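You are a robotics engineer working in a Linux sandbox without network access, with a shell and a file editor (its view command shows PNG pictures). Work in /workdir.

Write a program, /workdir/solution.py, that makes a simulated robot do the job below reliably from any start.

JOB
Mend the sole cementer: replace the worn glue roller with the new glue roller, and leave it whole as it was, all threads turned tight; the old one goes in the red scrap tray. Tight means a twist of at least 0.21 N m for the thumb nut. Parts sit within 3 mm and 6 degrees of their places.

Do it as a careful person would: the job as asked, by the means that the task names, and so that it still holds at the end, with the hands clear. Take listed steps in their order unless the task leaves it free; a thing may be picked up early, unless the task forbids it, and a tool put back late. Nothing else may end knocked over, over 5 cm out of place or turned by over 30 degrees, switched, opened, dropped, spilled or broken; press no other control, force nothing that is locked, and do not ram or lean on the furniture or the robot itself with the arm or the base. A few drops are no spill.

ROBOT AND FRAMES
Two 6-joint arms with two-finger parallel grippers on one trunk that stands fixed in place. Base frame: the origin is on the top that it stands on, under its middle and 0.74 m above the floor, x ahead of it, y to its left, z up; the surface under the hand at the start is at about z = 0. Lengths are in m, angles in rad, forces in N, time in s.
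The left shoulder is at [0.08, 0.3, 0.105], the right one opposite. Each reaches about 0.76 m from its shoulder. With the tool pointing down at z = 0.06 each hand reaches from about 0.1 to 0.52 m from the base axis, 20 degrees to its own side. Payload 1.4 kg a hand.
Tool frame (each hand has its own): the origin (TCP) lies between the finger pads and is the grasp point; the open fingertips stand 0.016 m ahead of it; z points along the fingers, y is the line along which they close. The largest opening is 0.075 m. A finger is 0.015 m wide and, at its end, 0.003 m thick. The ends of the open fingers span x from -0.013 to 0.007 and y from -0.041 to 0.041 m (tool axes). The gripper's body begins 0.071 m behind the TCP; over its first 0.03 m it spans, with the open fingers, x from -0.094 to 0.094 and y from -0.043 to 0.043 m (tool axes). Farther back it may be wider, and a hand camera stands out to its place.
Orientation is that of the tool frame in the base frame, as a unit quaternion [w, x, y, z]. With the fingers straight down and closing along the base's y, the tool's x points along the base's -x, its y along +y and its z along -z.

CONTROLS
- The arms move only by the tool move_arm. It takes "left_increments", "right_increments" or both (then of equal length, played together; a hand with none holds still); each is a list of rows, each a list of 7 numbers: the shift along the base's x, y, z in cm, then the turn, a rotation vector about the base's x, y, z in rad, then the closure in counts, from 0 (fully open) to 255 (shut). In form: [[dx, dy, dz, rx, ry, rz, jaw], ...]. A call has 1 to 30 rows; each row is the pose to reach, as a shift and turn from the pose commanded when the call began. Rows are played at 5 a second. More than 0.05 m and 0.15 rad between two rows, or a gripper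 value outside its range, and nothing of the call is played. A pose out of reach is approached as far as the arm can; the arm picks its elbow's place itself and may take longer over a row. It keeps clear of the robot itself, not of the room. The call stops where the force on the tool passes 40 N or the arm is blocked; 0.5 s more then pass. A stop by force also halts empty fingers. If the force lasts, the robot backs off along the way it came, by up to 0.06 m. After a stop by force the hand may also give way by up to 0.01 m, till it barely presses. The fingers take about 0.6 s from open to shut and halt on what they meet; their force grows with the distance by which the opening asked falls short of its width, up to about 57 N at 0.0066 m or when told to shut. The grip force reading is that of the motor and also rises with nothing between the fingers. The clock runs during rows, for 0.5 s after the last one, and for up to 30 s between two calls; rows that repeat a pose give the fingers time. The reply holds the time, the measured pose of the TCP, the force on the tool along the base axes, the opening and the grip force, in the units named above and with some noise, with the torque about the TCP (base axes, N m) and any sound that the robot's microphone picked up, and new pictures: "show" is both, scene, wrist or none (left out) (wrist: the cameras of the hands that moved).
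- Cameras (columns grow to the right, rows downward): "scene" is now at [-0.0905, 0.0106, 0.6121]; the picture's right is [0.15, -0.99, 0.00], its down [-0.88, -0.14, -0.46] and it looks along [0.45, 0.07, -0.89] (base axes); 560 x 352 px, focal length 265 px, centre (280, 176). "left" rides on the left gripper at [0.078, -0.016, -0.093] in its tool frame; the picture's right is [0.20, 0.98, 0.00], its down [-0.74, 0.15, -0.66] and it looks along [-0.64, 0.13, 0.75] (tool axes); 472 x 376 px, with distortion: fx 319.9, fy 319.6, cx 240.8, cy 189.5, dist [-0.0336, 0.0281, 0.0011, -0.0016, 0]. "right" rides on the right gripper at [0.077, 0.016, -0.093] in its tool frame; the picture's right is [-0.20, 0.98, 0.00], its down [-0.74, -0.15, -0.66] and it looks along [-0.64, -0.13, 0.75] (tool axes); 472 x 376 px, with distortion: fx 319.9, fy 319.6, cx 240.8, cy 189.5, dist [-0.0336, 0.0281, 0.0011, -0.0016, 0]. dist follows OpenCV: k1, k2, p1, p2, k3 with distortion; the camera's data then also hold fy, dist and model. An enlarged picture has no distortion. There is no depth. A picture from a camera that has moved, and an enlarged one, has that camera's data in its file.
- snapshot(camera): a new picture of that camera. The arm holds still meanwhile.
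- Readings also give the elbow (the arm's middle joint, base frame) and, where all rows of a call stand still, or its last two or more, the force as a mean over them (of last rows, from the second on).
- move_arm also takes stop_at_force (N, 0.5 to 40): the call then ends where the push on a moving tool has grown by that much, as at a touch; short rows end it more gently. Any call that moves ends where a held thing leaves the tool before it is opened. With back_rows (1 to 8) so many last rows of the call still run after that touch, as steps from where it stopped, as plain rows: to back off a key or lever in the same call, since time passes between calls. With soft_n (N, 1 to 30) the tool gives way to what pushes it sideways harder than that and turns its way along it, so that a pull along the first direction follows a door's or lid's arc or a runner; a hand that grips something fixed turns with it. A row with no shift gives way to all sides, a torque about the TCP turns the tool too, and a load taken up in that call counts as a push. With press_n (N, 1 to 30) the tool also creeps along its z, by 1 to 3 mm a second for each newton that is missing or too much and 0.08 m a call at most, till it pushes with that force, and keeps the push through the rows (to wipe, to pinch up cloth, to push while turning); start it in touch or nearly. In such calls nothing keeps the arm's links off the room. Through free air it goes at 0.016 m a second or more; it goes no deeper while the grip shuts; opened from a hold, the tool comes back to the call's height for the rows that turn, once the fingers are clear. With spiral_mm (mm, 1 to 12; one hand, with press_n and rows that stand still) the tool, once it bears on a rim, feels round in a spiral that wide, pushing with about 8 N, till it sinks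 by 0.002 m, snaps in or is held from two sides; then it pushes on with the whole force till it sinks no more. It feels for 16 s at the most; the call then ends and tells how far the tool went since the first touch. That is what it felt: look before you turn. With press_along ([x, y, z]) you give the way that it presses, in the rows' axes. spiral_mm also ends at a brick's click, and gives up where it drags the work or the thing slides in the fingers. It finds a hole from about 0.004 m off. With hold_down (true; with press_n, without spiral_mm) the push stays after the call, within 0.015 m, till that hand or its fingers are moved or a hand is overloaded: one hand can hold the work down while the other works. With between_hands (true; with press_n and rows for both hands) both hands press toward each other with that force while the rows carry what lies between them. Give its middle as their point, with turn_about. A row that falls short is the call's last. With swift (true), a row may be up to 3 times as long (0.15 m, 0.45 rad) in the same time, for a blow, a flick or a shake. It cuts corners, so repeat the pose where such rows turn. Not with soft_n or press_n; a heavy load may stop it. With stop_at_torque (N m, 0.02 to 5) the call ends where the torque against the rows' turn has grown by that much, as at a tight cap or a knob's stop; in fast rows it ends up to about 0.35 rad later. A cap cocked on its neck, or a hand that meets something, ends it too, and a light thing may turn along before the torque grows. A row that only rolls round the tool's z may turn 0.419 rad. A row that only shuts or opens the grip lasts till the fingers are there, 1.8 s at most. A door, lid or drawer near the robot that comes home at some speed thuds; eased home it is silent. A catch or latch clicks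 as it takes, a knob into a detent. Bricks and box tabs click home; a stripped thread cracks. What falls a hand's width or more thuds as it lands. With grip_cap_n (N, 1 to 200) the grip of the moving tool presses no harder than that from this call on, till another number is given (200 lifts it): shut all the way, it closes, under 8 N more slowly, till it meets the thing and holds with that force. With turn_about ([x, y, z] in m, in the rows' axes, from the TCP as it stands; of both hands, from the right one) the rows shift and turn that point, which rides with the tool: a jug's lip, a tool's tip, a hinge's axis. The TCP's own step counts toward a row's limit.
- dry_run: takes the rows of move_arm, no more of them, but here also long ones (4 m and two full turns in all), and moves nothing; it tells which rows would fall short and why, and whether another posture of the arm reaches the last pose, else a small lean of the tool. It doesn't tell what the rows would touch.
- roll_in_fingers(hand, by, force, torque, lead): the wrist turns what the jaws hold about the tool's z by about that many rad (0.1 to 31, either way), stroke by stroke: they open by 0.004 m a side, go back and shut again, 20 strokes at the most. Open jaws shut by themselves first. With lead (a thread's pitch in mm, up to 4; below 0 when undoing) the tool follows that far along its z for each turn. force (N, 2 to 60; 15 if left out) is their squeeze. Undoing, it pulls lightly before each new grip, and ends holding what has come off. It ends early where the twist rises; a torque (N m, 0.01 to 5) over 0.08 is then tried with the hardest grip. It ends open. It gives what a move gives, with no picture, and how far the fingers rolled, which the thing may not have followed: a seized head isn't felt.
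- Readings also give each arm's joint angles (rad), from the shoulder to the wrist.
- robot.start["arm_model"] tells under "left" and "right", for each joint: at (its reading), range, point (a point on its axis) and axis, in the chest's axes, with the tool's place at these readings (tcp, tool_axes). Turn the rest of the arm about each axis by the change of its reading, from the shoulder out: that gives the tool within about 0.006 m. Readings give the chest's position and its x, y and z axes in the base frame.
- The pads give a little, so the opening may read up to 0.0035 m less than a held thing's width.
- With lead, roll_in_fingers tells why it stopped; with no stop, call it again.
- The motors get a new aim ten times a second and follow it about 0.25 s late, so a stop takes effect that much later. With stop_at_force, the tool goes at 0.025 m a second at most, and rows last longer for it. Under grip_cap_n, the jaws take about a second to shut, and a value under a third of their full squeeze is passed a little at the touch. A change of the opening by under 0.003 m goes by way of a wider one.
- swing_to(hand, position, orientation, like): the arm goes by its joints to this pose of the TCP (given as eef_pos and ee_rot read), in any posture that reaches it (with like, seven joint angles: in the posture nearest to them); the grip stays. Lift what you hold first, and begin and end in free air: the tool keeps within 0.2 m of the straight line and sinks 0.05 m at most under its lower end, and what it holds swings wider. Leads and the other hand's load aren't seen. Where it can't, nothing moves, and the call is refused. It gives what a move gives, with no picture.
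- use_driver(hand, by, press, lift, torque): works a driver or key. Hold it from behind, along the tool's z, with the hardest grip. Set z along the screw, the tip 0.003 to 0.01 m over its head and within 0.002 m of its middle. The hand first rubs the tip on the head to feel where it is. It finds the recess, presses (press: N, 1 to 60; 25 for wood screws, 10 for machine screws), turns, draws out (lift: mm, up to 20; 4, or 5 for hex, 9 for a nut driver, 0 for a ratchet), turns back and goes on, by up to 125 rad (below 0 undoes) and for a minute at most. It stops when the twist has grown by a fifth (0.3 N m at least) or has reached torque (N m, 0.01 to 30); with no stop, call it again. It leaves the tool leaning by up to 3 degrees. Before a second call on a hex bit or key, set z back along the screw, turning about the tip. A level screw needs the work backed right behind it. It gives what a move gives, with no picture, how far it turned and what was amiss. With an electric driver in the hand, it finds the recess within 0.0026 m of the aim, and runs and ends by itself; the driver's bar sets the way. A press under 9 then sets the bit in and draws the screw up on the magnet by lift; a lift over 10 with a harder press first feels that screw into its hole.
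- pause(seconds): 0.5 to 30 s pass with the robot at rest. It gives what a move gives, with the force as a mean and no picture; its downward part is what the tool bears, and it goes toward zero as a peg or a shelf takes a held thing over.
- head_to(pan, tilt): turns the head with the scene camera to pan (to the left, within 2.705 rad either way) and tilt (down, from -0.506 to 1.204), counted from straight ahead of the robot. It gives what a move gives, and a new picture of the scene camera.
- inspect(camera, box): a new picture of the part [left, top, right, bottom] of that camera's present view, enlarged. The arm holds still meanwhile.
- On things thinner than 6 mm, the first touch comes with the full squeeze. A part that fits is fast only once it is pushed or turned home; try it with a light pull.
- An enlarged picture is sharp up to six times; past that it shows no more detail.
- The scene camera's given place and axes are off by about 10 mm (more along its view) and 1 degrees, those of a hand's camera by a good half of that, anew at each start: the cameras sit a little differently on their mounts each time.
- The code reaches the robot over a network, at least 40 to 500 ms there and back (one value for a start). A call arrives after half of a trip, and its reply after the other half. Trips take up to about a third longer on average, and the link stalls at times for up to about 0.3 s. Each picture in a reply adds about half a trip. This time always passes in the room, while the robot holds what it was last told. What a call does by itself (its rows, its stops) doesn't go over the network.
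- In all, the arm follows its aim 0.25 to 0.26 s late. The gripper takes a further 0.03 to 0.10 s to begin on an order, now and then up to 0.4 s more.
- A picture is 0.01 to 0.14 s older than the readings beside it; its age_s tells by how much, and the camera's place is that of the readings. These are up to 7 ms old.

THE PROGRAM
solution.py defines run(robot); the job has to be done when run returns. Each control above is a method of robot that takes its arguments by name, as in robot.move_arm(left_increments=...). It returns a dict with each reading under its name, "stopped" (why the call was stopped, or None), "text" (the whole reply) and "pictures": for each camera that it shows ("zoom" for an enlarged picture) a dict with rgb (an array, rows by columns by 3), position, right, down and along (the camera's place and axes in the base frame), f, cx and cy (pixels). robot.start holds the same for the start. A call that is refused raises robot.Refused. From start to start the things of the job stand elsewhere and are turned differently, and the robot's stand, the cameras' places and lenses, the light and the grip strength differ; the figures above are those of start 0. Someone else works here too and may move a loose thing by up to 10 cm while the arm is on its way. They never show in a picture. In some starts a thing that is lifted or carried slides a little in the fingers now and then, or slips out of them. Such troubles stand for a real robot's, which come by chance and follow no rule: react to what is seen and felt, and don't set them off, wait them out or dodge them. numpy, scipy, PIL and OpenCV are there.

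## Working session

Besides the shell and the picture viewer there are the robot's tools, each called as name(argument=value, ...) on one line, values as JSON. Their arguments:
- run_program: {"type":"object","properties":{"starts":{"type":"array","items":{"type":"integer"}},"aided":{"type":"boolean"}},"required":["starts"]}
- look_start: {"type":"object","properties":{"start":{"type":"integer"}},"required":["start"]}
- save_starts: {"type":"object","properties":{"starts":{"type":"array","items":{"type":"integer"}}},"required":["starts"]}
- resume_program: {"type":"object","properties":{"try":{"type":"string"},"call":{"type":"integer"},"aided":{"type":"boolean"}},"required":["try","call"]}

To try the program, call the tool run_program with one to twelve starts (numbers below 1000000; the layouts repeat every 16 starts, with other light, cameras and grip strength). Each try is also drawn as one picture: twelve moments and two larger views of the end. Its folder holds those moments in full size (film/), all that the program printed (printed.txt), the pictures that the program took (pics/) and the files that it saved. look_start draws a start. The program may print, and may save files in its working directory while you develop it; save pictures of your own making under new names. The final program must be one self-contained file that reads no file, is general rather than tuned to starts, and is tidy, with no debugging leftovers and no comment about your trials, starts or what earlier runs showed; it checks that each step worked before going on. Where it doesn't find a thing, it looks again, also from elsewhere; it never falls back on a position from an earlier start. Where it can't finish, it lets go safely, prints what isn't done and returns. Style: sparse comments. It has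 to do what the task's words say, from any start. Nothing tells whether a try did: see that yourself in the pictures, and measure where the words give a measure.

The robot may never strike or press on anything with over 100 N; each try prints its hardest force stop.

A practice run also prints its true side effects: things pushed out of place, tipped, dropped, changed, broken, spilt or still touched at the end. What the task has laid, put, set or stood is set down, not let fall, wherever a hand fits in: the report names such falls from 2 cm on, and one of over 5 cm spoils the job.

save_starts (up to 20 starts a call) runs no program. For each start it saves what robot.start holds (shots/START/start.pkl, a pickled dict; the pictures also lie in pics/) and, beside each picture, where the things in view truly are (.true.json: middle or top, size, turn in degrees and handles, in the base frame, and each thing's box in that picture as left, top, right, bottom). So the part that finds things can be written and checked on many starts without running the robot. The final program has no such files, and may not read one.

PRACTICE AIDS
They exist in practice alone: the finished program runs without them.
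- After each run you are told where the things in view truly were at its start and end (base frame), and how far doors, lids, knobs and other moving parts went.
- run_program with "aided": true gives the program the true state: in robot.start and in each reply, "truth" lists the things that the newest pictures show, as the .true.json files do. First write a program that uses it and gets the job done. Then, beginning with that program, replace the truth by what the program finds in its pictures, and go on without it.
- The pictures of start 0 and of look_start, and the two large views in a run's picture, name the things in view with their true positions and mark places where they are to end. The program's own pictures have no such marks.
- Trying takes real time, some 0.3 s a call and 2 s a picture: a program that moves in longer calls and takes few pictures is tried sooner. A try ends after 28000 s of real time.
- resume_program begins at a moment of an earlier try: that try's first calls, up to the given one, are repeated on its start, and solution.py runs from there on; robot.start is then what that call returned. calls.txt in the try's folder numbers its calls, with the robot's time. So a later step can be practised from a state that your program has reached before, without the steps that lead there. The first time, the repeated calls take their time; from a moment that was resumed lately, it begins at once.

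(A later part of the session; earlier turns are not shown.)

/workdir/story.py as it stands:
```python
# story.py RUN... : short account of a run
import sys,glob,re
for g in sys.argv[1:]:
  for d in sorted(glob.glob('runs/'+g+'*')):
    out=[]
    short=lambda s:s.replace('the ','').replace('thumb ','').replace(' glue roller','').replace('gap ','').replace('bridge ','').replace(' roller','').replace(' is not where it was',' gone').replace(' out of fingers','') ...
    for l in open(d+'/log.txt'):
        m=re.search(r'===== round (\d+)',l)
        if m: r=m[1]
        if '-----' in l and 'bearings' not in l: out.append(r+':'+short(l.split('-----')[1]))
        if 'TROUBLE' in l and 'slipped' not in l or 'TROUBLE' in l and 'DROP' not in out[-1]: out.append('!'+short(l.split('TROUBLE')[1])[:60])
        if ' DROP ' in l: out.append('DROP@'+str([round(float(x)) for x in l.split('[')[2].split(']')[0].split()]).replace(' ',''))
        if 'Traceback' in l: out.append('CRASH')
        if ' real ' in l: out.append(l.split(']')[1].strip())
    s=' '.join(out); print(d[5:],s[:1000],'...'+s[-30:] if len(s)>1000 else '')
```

```bash
cd /workdir; cp tmp/solution_v10.py solution.py; python3 story.py 033_
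```

```text
033_start248 0:park nut 1:park nut 2:park plate 3:park pressure DROP@[172,-167,62] 4:park block 5:park block DROP@[294,-81,119] 6:scrap worn 7:fit new 8:fit block 9:fit block !block slipped 10:park block !block slipped 11:park block 12:fit block 13:fit pressure 14:fit plate 15:fit nut 16:fit nut real 2473 cpu 237 
033_start253 0:park nut 1:park nut 2:park plate 3:park pressure 4:park block 5:park block 6:scrap worn 7:fit new DROP@[267,-75,134] 8:fit new 9:fit block 10:fit block !block sits askew in fingers 11:fit block 12:fit pressure 13:fit plate 14:fit nut 15:fit nut DROP@[332,-71,47] 16:fit nut !nut does not take thread 17:park nut !nut gone 18:fit nut real 2399 cpu 217 
033_start258 0:park nut DROP@[336,-62,57] 1:park nut 2:park plate 3:park pressure 4:park block 5:park block DROP@[288,-74,148] 6:scrap worn 7:fit new 8:fit block 9:fit block 10:fit pressure 11:fit plate 12:fit nut 13:fit nut real 2124 cpu 148 
033_start259 0:park nut 1:park nut 2:park plate 3:park pressure 4:park block 5:park block 6:scrap worn 7:fit new 8:fit block 9:fit block DROP@[263,121,188] 10:park block 11:fit block 12:fit pressure 13:fit plate 14:fit nut DROP@[200,137,142] 15:fit nut real 2122 cpu 160 
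033_start262 0:park nut 1:park nut 2:park plate 3:park pressure 4:park block DROP@[357,110,31] !left arm was stopped: held thing left tool 5:park block 6:scrap worn 7:fit new 8:fit block 9:fit block 10:fit pressure 11:fit plate DROP@[199,64,162] 12:park plate !fingers miss plate 13:park plate !fingers miss plate 14:park plate !plate lies where no hand can take it 15:park plate !fingers miss plate 16:park plate !fingers miss plate 17:park nut 18:park plate !fingers miss plate real 5412 cpu 2050 
033_start264 0:park nut DROP@[333,-65,56] 1:park nut 2:park plate 3:park pressure 4:park block 5:park block 6:scrap worn 7:fit new 8:fit block 9:fit block 10:fit pressure DROP@[182,-135,157] 11:fit pressure 12:fit plate 13:fit nut 14:fit nut real 2564 cpu 326 
033_start265 0:park nut 1:park nut 2:park plate 3:park pressure 4:park block 5:park block 6:scrap worn 7:fit new DROP@[264,-75,139] 8:fit new 9:fit block 10:fit block 11:fit pressure DROP@[192,-85,157] 12:park pressure 13:fit pressure 14:fit plate 15:fit nut 16:fit nut real 2119 cpu 172 
033_start266 0:park nut 1:park nut 2:park plate 3:park pressure 4:park block 5:park block 6:scrap worn 7:fit new 8:fit block 9:fit block 10:fit pressure 11:fit plate DROP@[175,70,146] !left arm was stopped: held thing left tool 12:fit plate 13:fit nut 14:fit nut real 2017 cpu 142 
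033_start267 0:park nut 1:park nut DROP@[235,96,154] 2:park nut 3:park plate 4:park pressure 5:park pressure 6:park pressure !pressure lies where no hand can take it 7:park pressure !pressure lies where no hand can take it 8:park block 9:park block 10:scrap worn 11:fit new 12:fit block 13:fit block 14:fit pressure 15:fit plate 16:fit nut 17:fit nut DROP@[344,-81,39] 18:park nut 19:park nut 20:fit nut real 2401 cpu 266 
033_start268 0:park nut 1:park nut 2:park plate DROP@[275,65,68] 3:park pressure 4:park block 5:park block 6:scrap worn 7:fit new 8:fit block 9:fit block 10:fit pressure 11:fit plate DROP@[273,65,57] 12:fit plate 13:fit nut 14:fit nut real 2042 cpu 146 
033_start269 0:park nut 1:park nut 2:park plate 3:park pressure 4:park block 5:park block 6:scrap worn 7:fit new 8:fit block 9:fit block 10:fit pressure DROP@[174,-164,52] 11:fit pressure 12:fit plate 13:fit nut 14:fit nut DROP@[150,4,153] !right arm was stopped: held thing left tool !nut slipped 16:fit nut real 2085 cpu 154 
033_start270 0:park nut 1:park nut 2:park plate 3:park pressure DROP@[198,22,168] 4:park pressure !pressure gone 5:park plate 6:park block 7:park block 8:park plate 9:park block !block gone 10:park block 11:scrap worn 12:fit new 13:fit block 14:fit block 15:fit pressure DROP@[294,65,147] 16:fit pressure 17:fit plate 18:fit nut !nut gone 19:fit nut 20:fit nut real 5630 cpu 1879 
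```

```bash
cd /workdir; ls; wc -l src/*.py; grep -n seized runs/033_start262/log.txt | tail -20; tail -30 runs/033_start262/log.txt
```

```text
__pycache__
base0.py
build.sh
crop.py
dev.py
devfoot.py
drop.py
errs.py
exp.py
fake.py
kin.py
lg.sh
lint.py
mont.py
pics
pm.py
rd.py
res.py
resume.py
runs
shots
show.py
solution.py
src
st.py
start0
steps.py
story.py
strip.py
sub.py
t1.py
t10.py
t11.py
t12.py
t13.py
t14.py
t15.py
t16.py
t17.py
t18.py
t19.py
t2.py
t20.py
t21.py
t22.py
t23.py
t24.py
t25.py
t26.py
t27.py
t28.py
t29.py
t3.py
t30.py
t31.py
t32.py
t33.py
t34.py
t35.py
t36.py
t4.py
t40.py
t41.py
t42.py
t43.py
t44.py
t45.py
t46.py
t47.py
t48.py
t49.py
t5.py
t50.py
t51.py
t52.py
t53.py
t54.py
t55.py
t56.py
t57.py
t6.py
t7.py
t8.py
t9.py
tmp
zoom.py
  248 src/a_geom.py
  249 src/b_model.py
  226 src/c_vision.py
  244 src/d_arm.py
  296 src/e_world.py
  605 src/f_job.py
 1868 total
115:[179] seized thumb nut 0.0286 58.1
116:[183] seized thumb nut 0.0288 58.1
118:[189] seized thumb nut 0.0288 57.6
122:[197] seized thumb nut 0.0286 58.1
158:[229] seized bridge plate 0.0139 58.2
196:[267] seized pressure roller 0.0336 58.1
235:[303] seized gap block 0.0026 57.6
291:[358] seized gap block 0.0026 57.8
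338:[406] seized worn glue roller 0.0434 57.6
398:[456] seized new glue roller 0.0432 57.6
468:[514] seized gap block 0.0026 57.8
551:[585] seized gap block 0.0026 58.2
609:[635] seized pressure roller 0.0336 58.5
660:[673] seized bridge plate 0.0139 58.1
721:[723] seized bridge plate 0.0 40.2
776:[772] seized bridge plate 0.0 44.4
966:[914] seized bridge plate 0.0 41.9
1077:[991] seized bridge plate 0.0 41.2
1187:[1068] seized thumb nut 0.0281 58.1
1252:[1127] seized bridge plate 0.0 40.2
[1106]  watch 5 0.59 [ 11.9 -18.9   0.1   0.    0.   -0. ]
[1107] #533 find bridge plate odd=2.7 0.27 [ 146.6 -347.2   40.1   24.8  -63.4   28.3]
[1108] #534 find bridge plate odd=5.0 0.20 [ -51.  -505.9   36.2   40.8   38.   -81.6]
[1108] travel left top 170 end 170
[1110] #535 sight left n=132 w=1.3 sd=0.5 0.73 [ 0.3 -0.1  0.   0.1  0.   0. ]
[1110] travel left top 172 end 170
[1111] #536 recall bridge plate 0.00 [319.9 -20.9  89.  -36.8   8.5 -31.5]
[1111]    check bridge plate at [304.8  78.   43.5] rot [  32.3   23.4 -110.8]
[1112]  watch 5 0.75 [-4.4  4.5 -0.1 -0.  -0.  -0. ]
[1113] #537 measure thumb nut n=37 0.67 [-0.6  0.7 -0.   0.  -0.  -0. ]
[1113]    check thumb nut at [350.6   7.4   7.6] rot [ 0.  -0.   0.1] err [ 0.6  0.4 -0.4] true yaw/tilt -79.0 0
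[1114] #538 measure thumb nut n=37 0.70 [ 2.5  0.7  0.  -0.  -0.   0. ]
[1114]    check thumb nut at [367.6 -94.7   7.6] rot [-0.  -0.  -0.1] err [-0.4  0.3 -0.4] true yaw/tilt -58.0 0
[1116] ----- park bridge plate
[1117] plan right cost -0.96 34 14 46 [ 20.9  51.5 -83.1]
[1117] travel right top 169 end 114
[1119] #539 sight right n=34 w=3 sd=6.4 0.74 [ 0.9 -0.7  0.7  0.1  0.  -0.5]
[1119] #540 measure bridge plate n=91 0.41 [-0.3  1.9  0.5 -0.8 -0.8 -1.1]
[1119]    check bridge plate at [304.5  79.9  44. ] rot [  32.9   21.9 -111.6] err [-2.5 -9.1 16. ] true yaw/tilt 155.0 145
[1119] travel right top 114 end 96
[1121] #541 sight right n=36 w=3 sd=6.6 0.69 [ 1.3 -1.   0.4  0.1  0.1 -0.5]
[1121] #542 measure bridge plate n=84 0.44 [-0.3  0.5  0.5 -0.7 -0.3  0. ]
[1121]    check bridge plate at [304.2  80.4  44.6] rot [  32.7   21.1 -111.5] err [-2.8 -8.6 16.6] true yaw/tilt 155.0 145
[1123] #543 sight right n=44 w=1.3 sd=2.9 0.73 [-0.  -0.8  0.4 -0.2 -0.1  0.1]
[1123] #544 measure bridge plate n=65 0.58 [-0.7 -0.1  0.4  0.5  0.1  0.2]
[1123]    check bridge plate at [303.5  80.3  45. ] rot [  32.8   21.6 -111.3] err [-3.5 -8.7 17. ] true yaw/tilt 155.0 145
[1127] seized bridge plate 0.0 40.2
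[1127] TROUBLE the fingers miss the bridge plate
[1128] travel right top 170 end 170
[1129] real 5412 cpu 2050
```

```bash
cd /workdir; python3 story.py 033_start267 | tail -60; python3 story.py 033_start270 | tail -40
```

```text
033_start267 0:park nut 1:park nut DROP@[235,96,154] 2:park nut 3:park plate 4:park pressure 5:park pressure 6:park pressure !pressure lies where no hand can take it 7:park pressure !pressure lies where no hand can take it 8:park block 9:park block 10:scrap worn 11:fit new 12:fit block 13:fit block 14:fit pressure 15:fit plate 16:fit nut 17:fit nut DROP@[344,-81,39] 18:park nut 19:park nut 20:fit nut real 2401 cpu 266 
033_start270 0:park nut 1:park nut 2:park plate 3:park pressure DROP@[198,22,168] 4:park pressure !pressure gone 5:park plate 6:park block 7:park block 8:park plate 9:park block !block gone 10:park block 11:scrap worn 12:fit new 13:fit block 14:fit block 15:fit pressure DROP@[294,65,147] 16:fit pressure 17:fit plate 18:fit nut !nut gone 19:fit nut 20:fit nut real 5630 cpu 1879 
```

```bash
cd /workdir; grep -n -E "\-\-\-\-\-|TROUBLE|seized|plan |DROP|room|check pressure" runs/033_start267/log.txt | sed -n 1,70p
```

```text
9:[6] DROPPLAN {13: 0.021252878361135173, 1: 0.0665628632260948}
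33:[31] ----- park thumb nut
39:[39] seized thumb nut 0.0276 54.5
40:[43] seized thumb nut 0.0283 55.3
41:[47] seized thumb nut 0.0287 54.9
42:[51] seized thumb nut 0.0287 55.6
45:[57] seized thumb nut 0.0287 54.6
46:[61] seized thumb nut 0.0283 54.6
47:[65] seized thumb nut 0.028 54.3
48:[69] seized thumb nut 0.0276 55.4
51:[75] seized thumb nut 0.0269 54.9
52:[79] seized thumb nut 0.0273 55.2
53:[83] seized thumb nut 0.0276 54.8
55:[89] seized thumb nut 0.0283 55.1
59:[97] seized thumb nut 0.0287 54.9
69:[105] room True 0.0 0.0 0.0 0
89:[122] ----- park thumb nut
95:[130] seized thumb nut 0.0287 55.0
96:[134] seized thumb nut 0.0287 55.4
97:[138] seized thumb nut 0.0283 54.1
98:[142] seized thumb nut 0.028 55.0
101:[148] seized thumb nut 0.0269 55.7
102:[152] seized thumb nut 0.0269 55.0
103:[156] seized thumb nut 0.0273 55.7
104:[160] seized thumb nut 0.0276 55.2
107:[166] seized thumb nut 0.028 55.1
108:[170] seized thumb nut 0.0283 54.7
109:[174] seized thumb nut 0.0287 55.2
111:[180] seized thumb nut 0.0287 54.7
115:[188] seized thumb nut 0.0287 54.9
125:[196] room True 0.0 10.016675001984412 0.0 0
128:[199] DROP 1 thumb nut from [235.4  95.6 153.9] width 0.0
129:[199] TROUBLE the thumb nut slipped out of the fingers
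186:[251] ----- park thumb nut
187:[252] plan left cost -0.88 236 29.5 47.5 [-40.7   0.  -91.4]
199:[263] seized thumb nut 0.0283 54.6
204:[267] room True -29.999999999999996 -52.10953054937474 0.0 0
228:[289] ----- park bridge plate
232:[298] seized bridge plate 0.0136 54.5
240:[304] room True 29.999999999999996 -117.52011936438014 -212.92794550948173 0
262:[324] ----- park pressure roller
266:[330] seized pressure roller 0.0336 54.6
274:[335]    check pressure roller at [174.9  71.6 142.4] rot [ 0.6 -0.1  0.3] err [-0.1 -0.4  0.4] true yaw/tilt -90.0 1
275:[337] room True 0.0 0.0 -169.83824372926156 0
279:[340]    check pressure roller at [ 179.  -335.5   37.9] rot [ 0.9 -0.7 -0.6] err [-2.   0.5 -0.1] true yaw/tilt -90.0 2
285:[348]    check pressure roller at [ 172.4 -334.3   16. ] rot [0.1 0.1 0.7] err [-2.6  0.7 -1. ] true yaw/tilt -90.0 10
294:[353]    check pressure roller at [ 174.2 -335.8   17. ] rot [0.  0.1 0.1] err [-0.8 -0.8  0. ] true yaw/tilt -90.0 10
302:[361] ----- park pressure roller
305:[364] plan right cost -1.00 2768 34 52 [ -0.1   7.  -99.8]
309:[366]    check pressure roller at [ 171.2 -342.7   12.5] rot [0.5 0.1 0.2] err [-3.8 -7.7 -4.5] true yaw/tilt -90.0 10
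313:[368]    check pressure roller at [ 171.1 -342.5   12.3] rot [0.6 0.1 0.3] err [-3.9 -7.5 -4.7] true yaw/tilt -90.0 10
316:[370]    check pressure roller at [ 170.7 -343.2   12.3] rot [-0.6  0.1  1.3] err [-4.3 -8.2 -4.7] true yaw/tilt -90.0 10
317:[371] seized pressure roller 0.0336 55.0
321:[373]    check pressure roller at [ 171.2 -344.5   24.8] rot [-3.3 -0.3  1.2] err [-4.8 -8.5 -7.2] true yaw/tilt -89.0 11
326:[383] room True 0.0 169.83824372926165 -20.133600254109393 4
330:[385]    check pressure roller at [ 346.4 -185.5   33.2] rot [ 0.1 -0.5 -0.2] err [ -1.6  -6.5 -10.8] true yaw/tilt -90.0 10
338:[394]    check pressure roller at [ 348.6 -185.9    1.5] rot [-6.3 -0.2 -1. ] err [ -0.4  -7.9 -15.5] true yaw/tilt -90.0 6
346:[398]    check pressure roller at [ 359.4 -183.5    1.6] rot [-6.2 -0.4 -4.6] err [ 10.4  -5.5 -15.4] true yaw/tilt -90.0 6
353:[405] ----- park pressure roller
354:[405] TROUBLE the pressure roller lies where no hand can take it
362:[410]    check pressure roller at [ 359.6 -182.6    2.6] rot [-7.  -0.4 -5.4] err [ 10.6  -4.6 -14.4] true yaw/tilt -90.0 6
369:[417] ----- park pressure roller
370:[417] TROUBLE the pressure roller lies where no hand can take it
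381:[425]    check pressure roller at [ 351.2 -179.2   17. ] rot [ 0.   0.1 -1.4] err [ 2.2 -1.2 -0. ] true yaw/tilt -90.0 6
388:[432] ----- park gap block
392:[441] seized gap block 0.0028 55.1
403:[450] room True 0.0 0.0 0.0 0
427:[471]    check pressure roller at [ 350.4 -178.5   17. ] rot [ 0.   0.1 -1. ] err [ 1.4 -0.5 -0. ] true yaw/tilt -90.0 6
434:[479] ----- park gap block
438:[487] seized gap block 0.0028 55.1grep: warning: stray \ before -
grep: warning: stray \ before -
grep: warning: stray \ before -
grep: warning: stray \ before -
```

```bash
cd /workdir; cat src/f_job.py
```

```text
# ---------------------------------------------------------------- handling

def hump(values):
    """The lowest profile over the values that only rises and then only falls."""
    return np.minimum(np.maximum.accumulate(values), np.maximum.accumulate(values[::-1])[::-1])


class Handler(Bench):
    """Picks things up, carries them and sets them down."""

    def route(self, arm, goal, opening, clearance, berth=3):
        """Poses up to above a goal, over everything in between, leaning the hand where the height needs it.

        berth scales what is allowed for the arm cutting corners and for a load drooping in the fingers.
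        """
        relief = Relief(self.known([arm.load]), 0.004 * berth)
        points = hand_surface(round(max(arm.width, opening or 0) / MM), hollow=False)
        if arm.load:
            points = np.r_[points, apply(arm.load.held, arm.load.surface)]
            clearance += 0.06 * berth * norm(arm.burden(arm.T)[3:])
        way = arm.sweep(goal)
        tips = np.zeros(len(way))
        for _ in range(14):
            path = [arm.tipped(T, tip) for T, tip in zip(way, tips)]
            least = [T[2, 3] + max(0, clearance - relief.headroom(apply(T, points))) for T in path]
            heights = hump(maximum_filter1d(least, 2 * berth + 1))
            path = [shifted(T, Z * (z - T[2, 3])) for T, z in zip([*path, path[-1]], [*heights, least[-1]])]
            short = np.array([not arm.reaches(T) for T in path[:-1]])
            if not short.any():
                return [path[0], *path[:-1], *path[-2:]]
            tips = hump(tips + short * 3 * DEG)
        return []

    def travel(self, arm, goal, opening=None, clearance=0.012):
        path = self.route(arm, goal, opening, clearance) or self.route(arm, goal, opening, clearance, berth=1)
        if not path:
            raise Trouble(f"a place is out of the {arm.name} arm's reach")
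        say("travel", arm.name, "top %.0f end %.0f" % (max(T[2, 3] for T in path) / MM, path[-1][2, 3] / MM))
        arm.move(*path, opening=opening)

    def rest(self, arm):
        goal = pose(arm.shoulder * [1, 1, 0] + (0.22, 0.03 * arm.side, 0.17), hand_down(0, 10 * DEG))
        if not arm.opening:
            arm.grip(min(arm.width + 0.016, arm.OPEN))
        if norm(gap(goal, arm.T)[:2]) > 0.03 or arm.T[2, 3] < 0.14:
            self.travel(arm, goal, clearance=0.045 if self.missing() else 0.012)

    def get_bearings(self, arm):
        """Look at the machine from three sides to learn how far the arm's readings are off."""
        middle, sure = self.frame.T[:3, 3], self.calibrate_mount(arm)
        for aside, degrees in ((0, -20), (0.03, 35), (-0.04, -50)):
            heading = arm.bearing(middle) + arm.side * degrees * DEG
            place = middle + turn(Z * arm.bearing(middle)) @ (-0.035, -arm.side * aside, 0.2)
            self.travel(arm, pose(place, hand_down(heading, 15 * DEG)), clearance=0.02 if arm.sightings else 0.045)
            sure = sure or self.calibrate_mount(arm)
            self.sight(arm)
        self.rest(arm)
        if len(arm.sightings) < 2:
            raise Trouble(f"the {arm.name} hand's camera does not find the machine")

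    def at_machine(self, part):
        """Whether a part is in, on or over the machine's upright frame."""
        return (abs(apply(inv(self.frame.T) @ part.T, part.surface)[:, :2]) < (0.034, 0.07)).all(1).any()

    def perched(self, part):
        return part.foot() > 0.016 or self.at_machine(part)

    def views(self, arm, part):
        return [self.sight(arm)] + ([self.watch(part)] if self.at_machine(part) else [])

    def scout(self, thing):
        """Yield what the head and then the hand cameras find of a thing."""
        hints = [] if thing.last is None else [(0.5, thing.last)]
        for hint in self.survey(thing):
            hints.append(hint)
            yield hint
        places = [T[:3, 3] for match, T in sorted(hints, key=lambda hint: -hint[0])[:3] if match > 0.3]
        ring = apply(self.frame.T, [(0.12, -0.05, 0), (0, -0.14, 0), (-0.08, 0, 0), (0, 0, 0), (0, 0.16, 0),
                                    (0.14, 0.1, 0), (0.12, 0.3, 0), (0.12, -0.2, 0), (0.05, -0.35, 0)])
        for place in places + sorted(ring, key=lambda place: norm(place - [*places, place][0])):
            arm = min(self.arms, key=lambda arm: norm(place - arm.shoulder))
            for heading in arm.bearing(place) - arm.side * np.array([0, 50, 100, 140]) * DEG:
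                goal = pose(place * [1, 1, 0] + turn(Z * heading) @ (-0.07, 0, 0.17), hand_down(heading, 0))
                if arm.reaches(arm.tipped(goal, 15 * DEG)) and self.route(arm, goal, arm.OPEN, 0.04):
                    self.travel(arm, goal, arm.OPEN, 0.04)
                    view = self.sight(arm)
                    self.rest(arm)
                    yield from self.candidates(thing, view)
                    break

    def take_stock(self):
        """Make sure where every loose thing is."""
        for thing in sorted(self.loose, key=lambda thing: thing.T is not None):
            if not thing.seated and (thing.T is None or thing.tries or not self.confirm(thing)):
                thing.lose()
                if self.choose(thing, self.scout(thing)) and isinstance(thing, Part):
                    thing.judge(self.misfit(thing))
                    check(self, thing)

    def holds(self, part, grips):
        """Yield the part's poses, and the grips on them, that the hand can come down to and shut on it alone."""
        relief, crowd = Relief(self.known()), Relief(self.neighbours(part))
        for T, grip in product(part.spins(part.T), grips):
            tool = T @ grip.tool
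            if tool[2, 2] < -0.55 and abs(tool[2, 1]) < 0.6:
                if relief.headroom(apply(tool, hand_surface(grip.opening))) > 0.001:
                    if crowd.headroom(apply(tool, hand_surface(grip.opening, hollow=False))) > 0:
                        yield T, grip

    def unhindered(self, arm, path, choosy=True):
        """Whether the arm has room along a path, and its wrist at the end of it."""
        motor = arm.wrist_motor(path[-1])
        nearest = min(norm(apply(thing.T, thing.surface) - motor).min() for thing in self.known([arm.load]))
        return nearest > (0.048 if choosy else 0.028) and arm.clears_body(path)

    def can_take(self, arm, T, grip, choosy=True):
        tool = T @ grip.tool
        path = arm.serves(T[:3, 3]) and arm.reaches(tool) and self.route(arm, tool, grip.opening * MM, 0.03)
        return bool(path) and self.unhindered(arm, [*path, tool], choosy)

    def handy(self, part):
        """Whether a part lies so that its own arm can take it with the usual grip."""
        misfit = self.misfit(part)
        if norm(misfit[:2]) < 0.005 and norm(misfit[3:]) < 10 * DEG:
            part.T = part.aligned(part.T, self.home(part))
            return True
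        for T, grip in self.holds(part, [part.usual]):
            if len(part.tries) < 3 and self.can_take(part.arm, T, grip):
                part.T = T
                return True
        return False

    @staticmethod
    def righting(part, T, tool, opening, leeway):
        """The rank and attitude of the most upright lie in which a part can be set down from a grip."""
        points = apply(tool, hand_corners(opening))
        ways = [*product(part.lies[:1], (0, 10, 20, 32)), *product(part.lies[1:], (0, 6, 12))]
        for rank, (down, short) in enumerate(ways):
            R = swing(T[:3, :3] @ down, -Z, short * DEG) @ T[:3, :3]
            if (points @ R[2]).min() + leeway > (part.corners @ R[2]).min() and abs(tool[:3, 1] @ R[2]) < 0.47:
                return rank, R
        return 99, T[:3, :3]

    def plan(self, part):
        """The arm and grip with which to take a part that is to lie handy beside the machine."""
        if self.handy(part):
            return part.arm, part.usual
        options = []
        for spare, cost in ((18, 0), (32, 0.3), (10, 1.5)):
            for T, grip in self.holds(part, part.grips(spare)):
                rank, R = self.righting(part, T, grip.tool, grip.opening, -0.001)
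                slant = max((T @ grip.tool)[2, 2], R[2] @ grip.tool[:3, 2])
                off_centre = norm(apply(grip.tool, np.multiply(part.pad, MM)) - part.centroid) / 0.1
                drawback = rank + cost + slant + (grip.width < 6) + off_centre * (1 if len(part.tries) < 3 else -1)
                options += [(RNG.normal(drawback + 0.5 * (arm is not part.arm), part.whim / 3), arm, T, grip)
                            for arm in self.arms]
        options.sort(key=lambda option: option[0])
        for choosy, (_, arm, T, grip) in product((True, False), options[:400]):
            if self.can_take(arm, T, grip, choosy):
                part.T = T
                say("plan", arm.name, "cost %.2f" % _, len(options), grip.width, grip.opening, (T @ grip.tool)[:3, 2] * 100)
                return arm, grip
        raise Trouble(f"the {part.name} lies where no hand can take it")

    def places(self, arm, R):
        """Yield poses on free, flat ground near its spot for what an arm holds, lying as in the attitude R."""
        part, tool = arm.load, inv(arm.load.held)
        relief, crowd = Relief(self.known([part]), 0.008), Relief(self.neighbours(part), 0.016)
        if R[2, 2] > 0.8:
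            R = turn(Z * (yaw_of(self.frame.T @ part.aligned(part.seat, np.eye(4))) - yaw_of(R))) @ R
        else:   # with its top towards its arm, it can be righted next
            R = turn(Z * (RNG.normal(125 * DEG * part.arm.side, part.whim) - np.arctan2(R[1, 2], R[0, 2]))) @ R
        steps = 0.1 * np.sinh(np.linspace(-2, 2, 41))
        options = sorted(product(np.arange(-180, 180, 30) * DEG, steps, steps),
                         key=lambda option: 0.1 * abs(option[0]) + np.hypot(*option[1:]))
        refusals = 0
        for choosy, (yaw, x, y) in product((True, False), options):
            place, spin = apply(self.frame.T, (*part.spot + (x, y), 0)), turn(Z * yaw)
            footprint = apply(pose(place, spin @ R), np.r_[part.corners, part.sample])
            ground = relief.under(footprint)
            if crowd.under(footprint).any() or ground.max() > min(ground.min() + 0.003, 0.02):
                continue
            T = part.resting(pose(place, spin @ R), np.median(ground))
            points = apply(T @ tool, hand_surface(part.gripped.opening))
            grasps = [(arm, T @ tool), (part.arm, pose(T[:3, 3], spin @ self.home(part)[:3, :3]) @ part.usual.tool)]
            del grasps[1 + choosy:]
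            if 0.08 < place[0] < 0.45 and (relief.under(points) <= np.maximum(points[:, 2], ground.max())).all():
                if all(who.serves(place) and who.reaches(grasp) for who, grasp in grasps):
                    if refusals > 60 or all(self.unhindered(who, who.sweep(grasp)) for who, grasp in grasps):
                        say("room", choosy, yaw / DEG, x / MM, y / MM, refusals)
                        yield T
                    refusals += 1

    def beneath(self, part):
        """The pose in which a held part would rest right below where it is."""
        drop = Relief(self.known([part])).headroom(apply(part.T, part.surface))
        return shifted(part.T, -Z * drop)

    def room(self, arm):
        """Where to set down what an arm holds: righted if it can be, else as it lay."""
        part = arm.load
        _, righted = self.righting(part, part.T, inv(part.held), part.gripped.opening, 0.005)
        return next((T for R in (righted, part.T[:3, :3]) for T in self.places(arm, R)), self.beneath(part))

    def reach_for(self, arm, part, grip):
        """Bring the open fingers round a part, looking at it on the way."""
        looks = [(0.03, spread([8, 8, 2], [2, 2, 8])), (0.012, spread([3, 3, 1.5], [2, 2, 3]))]
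        for clearance, doubt in looks[1:] if part.seated else looks:
            self.travel(arm, part.T @ grip.tool, grip.opening * MM, clearance)
            if part.seated:
                self.sight(arm)
            else:
                self.expect(part, self.views(arm, part), doubt)
        goal, bias = part.T @ grip.tool, arm.bias
        arm.move(shifted(goal, Z * min(0.02, arm.T[2, 3] - goal[2, 3])), goal, pace=0.015)
        view = self.sight(arm)
        if not part.seated:
            self.expect(part, [view], spread([2, 2, 1], 1.5))
        arm.settle(part.T @ grip.tool, [np.multiply(part.pad, MM)])
        if norm(gap(part.T @ grip.tool, arm.T)[:3]) > 0.003:    # the hand rests on something, and that is no bias
            arm.bias = bias

    @staticmethod
    def seize(arm, part, grip):
        arm.grip(0)
        say("seized", part.name, arm.width, arm.reading("gripper_force"))
        if not 0.85 * grip.width - 1 < arm.width / MM < grip.width + 1.5:
            part.lose()
            raise Trouble(f"the fingers miss the {part.name}")
        part.held, part.gripped, part.tries = inv(arm.T) @ part.T, grip, []

    def take(self, arm, part, grip):
        self.reach_for(arm, part, grip)
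        if isinstance(part, Nut) and part.seated:
            self.unscrew(part)
        else:
            self.seize(arm, part, grip)
        arm.load, arm.load_width, part.seated = part, arm.width, False
        self.lift(arm)
        self.expect(part, self.views(arm, part), spread(2, 3))

    def lift(self, arm):
        """Raise the load until it is clear of what stood round it."""
        part, start = arm.load, arm.T
        height = 0.011 - Relief(self.known([part]), 0.006).headroom(apply(part.T, part.surface))
        for rise in np.linspace(0, height, int(np.ceil(max(height, 0) / 0.02)) + 1)[1:]:
            goal = shifted(start, Z * rise)
            if not arm.reaches(goal, margin=0):
                break
            arm.move(goal, pace=0.008, touch=True)
            say("lift", mmdeg(gap(arm.T, goal)), arm.reading("contact_force"), arm.width)
            if goal[2, 3] - arm.T[2, 3] > 0.012:
                self.wiggle(arm, goal)
                if goal[2, 3] - arm.T[2, 3] > 0.012:
                    self.let_go(arm)
                    raise Trouble(f"the {part.name} is stuck")

    @staticmethod
    def wiggle(arm, goal):
        angles = np.arange(1, 19) * np.pi / 3
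        path = [nudged(goal, np.r_[np.cos(a), np.sin(a), 0, 0, 0, 3 * np.sin(1.5 * a)] * 0.004 * a / angles[-1])
                for a in angles]
        arm.move(*path, goal, touch=True)

    def set_down(self, arm, T):
        part = arm.load
        self.travel(arm, T @ inv(part.held))
        seen = self.measure(part, [self.sight(arm)], spread(1, 2))
        self.lower(arm, T @ inv(part.held) if seen else arm.T)

    def lower(self, arm, goal):
        """Sink until the ground bears the load, and let go."""
        arm.move(shifted(goal, Z * 0.008), pace=0.015)
        arm.settle(shifted(goal, Z * 0.006), within=1.5 * MM, tries=2)
        for sink in np.arange(0.003, 0.09, 0.003):
            arm.move(shifted(goal, -Z * sink), pace=0.004, touch=True)
< truncated lines 278-284 >
...  part = arm.load
        arm.move(arm.T, touch=True)
        part.T, arm.load = arm.T @ part.held, None
        arm.grip(part.gripped.opening * MM)
        self.travel(arm, arm.T)
        self.expect(part, self.views(arm, part), spread([3, 3, 2], 3))
        part.judge(self.misfit(part))

    def park(self, part):
        arm, grip = self.plan(part)
        self.take(arm, part, grip)
        self.set_down(arm, self.room(arm))

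    def stand_back(self):
        for arm in self.arms:
            if arm.load:
                self.measure(arm.load, self.views(arm, arm.load), spread(2, 2))
                self.lift(arm)
                self.set_down(arm, self.room(arm))
            self.rest(arm)


# ---------------------------------------------------------------- the job

class Mechanic(Handler):
    """Takes the machine apart and puts it together again."""

    def line_up(self, arm):
        """Carry the load over its seat and see how it sits in the fingers."""
        part = arm.load
        self.travel(arm, self.home(part) @ inv(part.held))
        self.expect(part, self.views(arm, part), part.creep * spread(1, 1.3))
        part.held = part.aligned(part.held, inv(part.usual.tool))
        slide = gap(inv(part.held), part.usual.tool)
        say("slide", mmdeg(slide))
        if norm(slide[:3] * (1, 0.6, 1)) > 0.009 or norm(slide[3:]) > 8 * DEG:
            raise Trouble(f"the {part.name} sits askew in the fingers")
        goal = self.home(part) @ inv(part.held)
        above = shifted(goal, Z * (arm.T[2, 3] - goal[2, 3] - 0.004))
        if arm.reaches(above):
            arm.settle(above, apply(part.held, part.corners), 2 * MM)

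    def hover(self, arm, gate, scatter):
        """Hold the load just above a narrow place on the way to its seat; give the tool's pose for the seat."""
        part = arm.load
        arm.move(shifted(self.home(part) @ inv(part.held), Z * (gate + 0.007)), pace=0.01, touch=True)
        self.expect(part, self.views(arm, part), part.creep * spread(0.4, 0.4))
        seat = shifted(self.home(part) @ inv(part.held), np.r_[RNG.normal(0, scatter, 2), 0])
        arm.move(shifted(seat, Z * (gate + 0.003)), pace=0.004)
        arm.settle(shifted(seat, Z * (gate + 0.0025)), apply(part.held, part.corners))
        say("hover", mmdeg(gap(arm.T @ part.held, self.home(part))))
        return seat

    @staticmethod
    def lag(arm, goal):
        """How far the highest corner of the load has stayed above its place."""
        corners = apply(arm.load.held, arm.load.corners)
        return (apply(arm.T, corners) - apply(goal, corners))[:, 2].max()

    def push(self, arm, goal, allowed):
        arm.move(goal, pace=0.004, touch=True)
        say("push %.1f" % (self.lag(arm, goal) / MM), mmdeg(gap(arm.T @ arm.load.held, self.home(arm.load))), arm.reading("contact_force"))
        if self.lag(arm, goal) > allowed:
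            self.wiggle(arm, shifted(goal, Z * (self.lag(arm, goal) - 0.004)))
            arm.move(goal, pace=0.004, touch=True)
            say("wiggled %.1f" % (self.lag(arm, goal) / MM), mmdeg(gap(arm.T @ arm.load.held, self.home(arm.load))), arm.reading("contact_force"))
        return self.lag(arm, goal) <= allowed

    def insert(self, arm):
        part = arm.load
        self.line_up(arm)
        for gate, end in zip(part.gates, [*np.add(part.gates[1:], 0.007), -0.003]):
            for attempt in range(8):
                seat = self.hover(arm, gate, 0.15 * attempt * MM)
                heights = np.linspace(gate - 0.008, end, int((gate - end) / 0.018) + 2)
                if all(self.push(arm, shifted(seat, Z * z), 0.0055) for z in heights) or self.lag(arm, seat) < 0.004:
                    break
            else:
                raise Trouble(f"the {part.name} does not go into its place")
        self.let_go(arm)
        if isinstance(part, PressureRoller):
            self.ease_home(arm, part)
        if not part.seated:
            raise Trouble(f"the {part.name} does not sit right")

    def ease_home(self, arm, roller):
        """If one end of the roller sits high, draw its collar off the gap block there and press it down."""
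        for pull in (0.005, 0.009):
            misfit = self.misfit(roller)
            if not roller.seated or misfit[2] < 0.0007:
                return
            self.reach_for(arm, roller, roller.usual)
            self.seize(arm, roller, roller.usual)
            arm.load, arm.load_width, roller.seated = roller, arm.width, False
            end, seat = np.sign(misfit[3]), shifted(roller.seat, -Z * 0.003)
            drawn = shifted(seat, -Y * end * pull)
            dipped = [spun(T, -X * end * 2 * DEG) for T in (drawn, seat)]
            arm.move(*(self.frame.T @ T @ inv(roller.held) for T in (drawn, *dipped, seat)), pace=0.002, touch=True)
            say("eased", mmdeg(gap(arm.T @ roller.held, self.home(roller))), arm.reading("contact_force"))
            self.let_go(arm)

    def on_stud(self, nut, heading, rise=0.0):
        """The tool's pose round a nut on its stud; heading counts from the middle of the wrist's range."""
        return spun(shifted(self.home(nut), Z * (nut.slack + rise)), Z * heading) @ nut.wrench

    def heading(self, nut):
        return yaw_of(nut.arm.T @ inv(self.on_stud(nut, 0)))

    def scope(self, nut):
        """How far the hand can swing about the stud to either side."""
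        for limit in np.array([88, 75, 60]) * DEG:
            if all(nut.arm.reaches(self.on_stud(nut, side * limit, nut.THREAD - nut.slack + 0.006)) for side in SIDES):
                return limit
        return 45 * DEG

    def stroke(self, nut, end, rise=0.0, step=0.125, **options):
        headings = np.linspace(self.heading(nut), end, int(abs(end - self.heading(nut)) / step) + 2)[1:]
        nut.T = shifted(self.home(nut), Z * nut.slack)
        return nut.arm.follow([self.on_stud(nut, heading, rise) for heading in headings], **options)

    def regrip(self, nut, heading, look):
        """Open the fingers, swing back and grip the nut anew."""
        if not nut.arm.opening:
            nut.arm.grip(0.042)
        nut.wrench = nut.usual.tool
        self.stroke(nut, heading, step=0.25, swift=True)
        if look:
            self.sight(nut.arm)
            check(self, nut)
            self.stroke(nut, heading)
        self.seize(nut.arm, nut, nut.usual)

    def comes_off(self, nut):
        """Pull lightly at a gripped nut."""
        arm, heading = nut.arm, self.heading(nut)
        for pull, least in ((0.012, 0.0025), (0.017, 0.006)):
            self.stroke(nut, heading, pull, touch=True)
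            say("pull %.1f" % (((arm.T @ nut.held)[2, 3] - nut.T[2, 3]) / MM), arm.width, arm.reading("contact_force"))
            if (arm.T @ nut.held)[2, 3] - self.home(nut)[2, 3] - nut.slack < least:
                self.stroke(nut, heading, touch=True)
                return False
        return True

    def unscrew(self, nut):
        nut.tight, nut.wrench = False, nut.usual.tool
        scope = self.scope(nut)
        for count in range(int(12 * np.pi / scope)):
            self.regrip(nut, -scope, count % 4 == 0)
            self.stroke(nut, scope, 0.002, touch=True)
            nut.slack = min(nut.slack + 0.95 * nut.PITCH * scope / np.pi, nut.THREAD)
            if nut.slack > nut.THREAD - nut.PITCH and self.comes_off(nut):
                say("strokes", count + 1, scope / DEG)
                nut.held = nut.aligned(nut.held, inv(nut.usual.tool))
                return
        raise Trouble("the thumb nut does not come off")

    def start_thread(self, nut):
        """Press the held nut on its stud and turn it until it withstands a light pull."""
        arm = nut.arm
        for attempt in range(5):
            self.line_up(arm)
            seat = self.hover(arm, nut.gates[0], 0.35 * attempt * MM)
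            nut.slack, nut.wrench = nut.THREAD, inv(nut.held)
            self.push(arm, shifted(seat, Z * (nut.slack - 0.002)), 0.0035)
            self.stroke(nut, -self.scope(nut), -0.003, touch=True)
            say("turned", mmdeg(gap(arm.T @ nut.held, self.home(nut))), arm.reading("ft_torque") * 100)
            if not self.comes_off(nut):
                arm.load, nut.seated = None, True
                return
        if nut.last is not None:    # once out of sight, it may have turned over unnoticed
            nut.held = nut.held @ pose(Z * 0.005, turn(X * np.pi))
        raise Trouble("the thumb nut does not take the thread")

    def screw_down(self, nut):
        nut.wrench = nut.usual.tool
        arm, scope = nut.arm, self.scope(nut)
        for count in range(int(10 * np.pi / scope)):
            nut.slack = max(nut.slack - 0.95 * nut.PITCH * scope / np.pi, 0)
            self.regrip(nut, scope, count % 4 == 0)
            if self.stroke(nut, -scope, -0.001, touch=True, stop_at_torque=0.12)["stopped"]:
                nut.tight = self.tighten(nut, -scope - 4 * DEG)
                if nut.tight:
                    break
        say("strokes", count + 1, scope / DEG)
        arm.grip(0.042)
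        self.stroke(nut, 0, step=0.25, swift=True)
        self.travel(arm, arm.T)
        self.expect(nut, self.views(arm, nut), spread([1, 1, 3], 1))
        nut.judge(self.misfit(nut))
        if not nut.tight:
            raise Trouble("the thumb nut does not come tight")

    def tighten(self, nut, end):
        """Turn on in small steps until the twist, less the joints' friction, is well over what is asked."""
        twists = [0]
        for heading in np.arange(self.heading(nut), end, -4 * DEG)[1:]:
            self.stroke(nut, heading, -0.001, touch=True)
            twists.append(nut.arm.reading("ft_torque")[2])
            say("twist %.0f" % (heading / DEG), twists[-1], "j6 %.1f" % (nut.arm.lead[5] / DEG), nut.arm.width)
            if min(twists[-2:]) > 0.42:
                return True
        return False

    def fit(self, part):
        if part.seated:
            self.reach_for(part.arm, part, part.usual)
        else:
            self.take(part.arm, part, part.usual)
        if not isinstance(part, Nut):
            return self.insert(part.arm)
        if not part.seated:
            self.start_thread(part)
        self.screw_down(part)

    def in_tray(self, arm):
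        """The pose in the middle of the tray for what an arm holds."""
        part = arm.load
        poses = [part.resting(spun(self.tray.T, Z * flip), self.tray.T[2, 3] + 0.004) for flip in (0, np.pi)]
        return min(poses, key=lambda T: abs(arm.joints_for(T @ inv(part.held), arm.zero)[5]))

    def scrap(self, part):
        arm = part.arm
        self.take(arm, part, part.usual)
        for _ in range(3):
            T = self.in_tray(arm)
            self.travel(arm, shifted(T @ inv(part.held), Z * 0.05))
            self.expect(self.tray, [self.sight(arm)], spread([10, 1, 2], [0.5, 0.5, 5]))     # its ends are hidden
            if norm(gap(T, self.in_tray(arm))[:2]) < 0.012:
                break
        self.set_down(arm, self.in_tray(arm))

    def done(self, part):
        if part is not self.worn:
            return part.seated and (part not in self.nuts or part.tight)
        if part.T is None or self.tray.T is None:
            return False
        return (abs(apply(inv(self.tray.T) @ part.T, part.corners)) < (0.062, 0.117, 0.06)).all()

    def undone(self):
        return [part for part in (self.worn, self.new, *self.upper) if not self.done(part)]

    def strays(self, part):
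        """The parts to lay handy before work goes on with this one: the uppermost and the displaced first."""
        def priority(other):
            displaced = norm((inv(self.frame.T) @ other.T)[:2, 3] - other.spot) > 0.015
            return other.foot() + 0.02 * displaced - 0.02 * len(other.tries) - 0.003 * part.detours[other]

        strays = [other for other in self.undone() if other.T is not None and not other.seated
                  and (other is part or self.at_machine(other) or part.detours[other] < 4)
                  and (self.perched(other) or not self.handy(other))]
        return [] if strays == [part] and self.handy(part) else sorted(strays, key=priority, reverse=True)

    def covers(self, part):
        """The parts that have to come off the machine before this one can go in or out, from the top down."""
        if part is self.worn and not self.at_machine(part):
            return []
        return [other for other in reversed(self.upper)
                if other.seat[2, 3] > part.seat[2, 3] and self.at_machine(other) and other.T[2, 3] > 0.075]

    def in_the_way(self, part):
        """The parts to park before work can go on with this one, which may itself be among them."""
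        strays = self.strays(part)
        urgent = [other for other in strays if not self.at_machine(other) and len(other.tries) < 2]
        if not self.missing():
            return urgent + self.covers(part) if self.covers(part) else strays
        if not urgent:
            raise Trouble(f"the {self.missing()[0].name} is nowhere to be seen")
        return urgent

    def step(self):
        """Take stock and do one thing; tell whether there was anything left to do."""
        self.stand_back()
        for arm in self.arms:
            if len(arm.sightings) < 2:
                self.get_bearings(arm)
        self.take_stock()
        if not self.undone():
            return False
        due = self.undone()[0]
        first = self.in_the_way(due)
        action, part = (self.park, first[0]) if first else (self.scrap if due is self.worn else self.fit, due)
        say("-----", action.__name__, part.name)
        due.detours[part] += 1
        part.tries.append(part.T)
        part.handled += 1
        action(part)
        return True

    def mend(self):
        self.locate_things()
        setbacks = Counter()
        for _ in staged(self, range(50)):
            try:
                if not self.step():
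                    return
            except Trouble as trouble:
                say("TROUBLE", trouble)
                setback = str(trouble), *self.undone()[:1]
                setbacks[setback] += 1
                if setbacks[setback] > 4:
                    raise
        raise Trouble("too much went wrong")

    def give_up(self):
        """Set down whatever is held, right where it is, and take the hands away."""
        for arm in self.arms:
            with suppress(Trouble):
                if arm.load:
                    self.lower(arm, self.beneath(arm.load) @ inv(arm.load.held))
            with suppress(Trouble):
                self.rest(arm)


def run(robot):
    mechanic = Mechanic(robot)
    try:
        mechanic.mend()
        print("The glue roller is replaced, both thumb nuts are tight and the worn roller lies in the scrap tray.")
    except Trouble as trouble:
        mechanic.give_up()
        left_over = ", ".join(part.name for part in mechanic.undone())
        print(f"Not finished: {trouble}. Not in place or not tight: {left_over}.")
```

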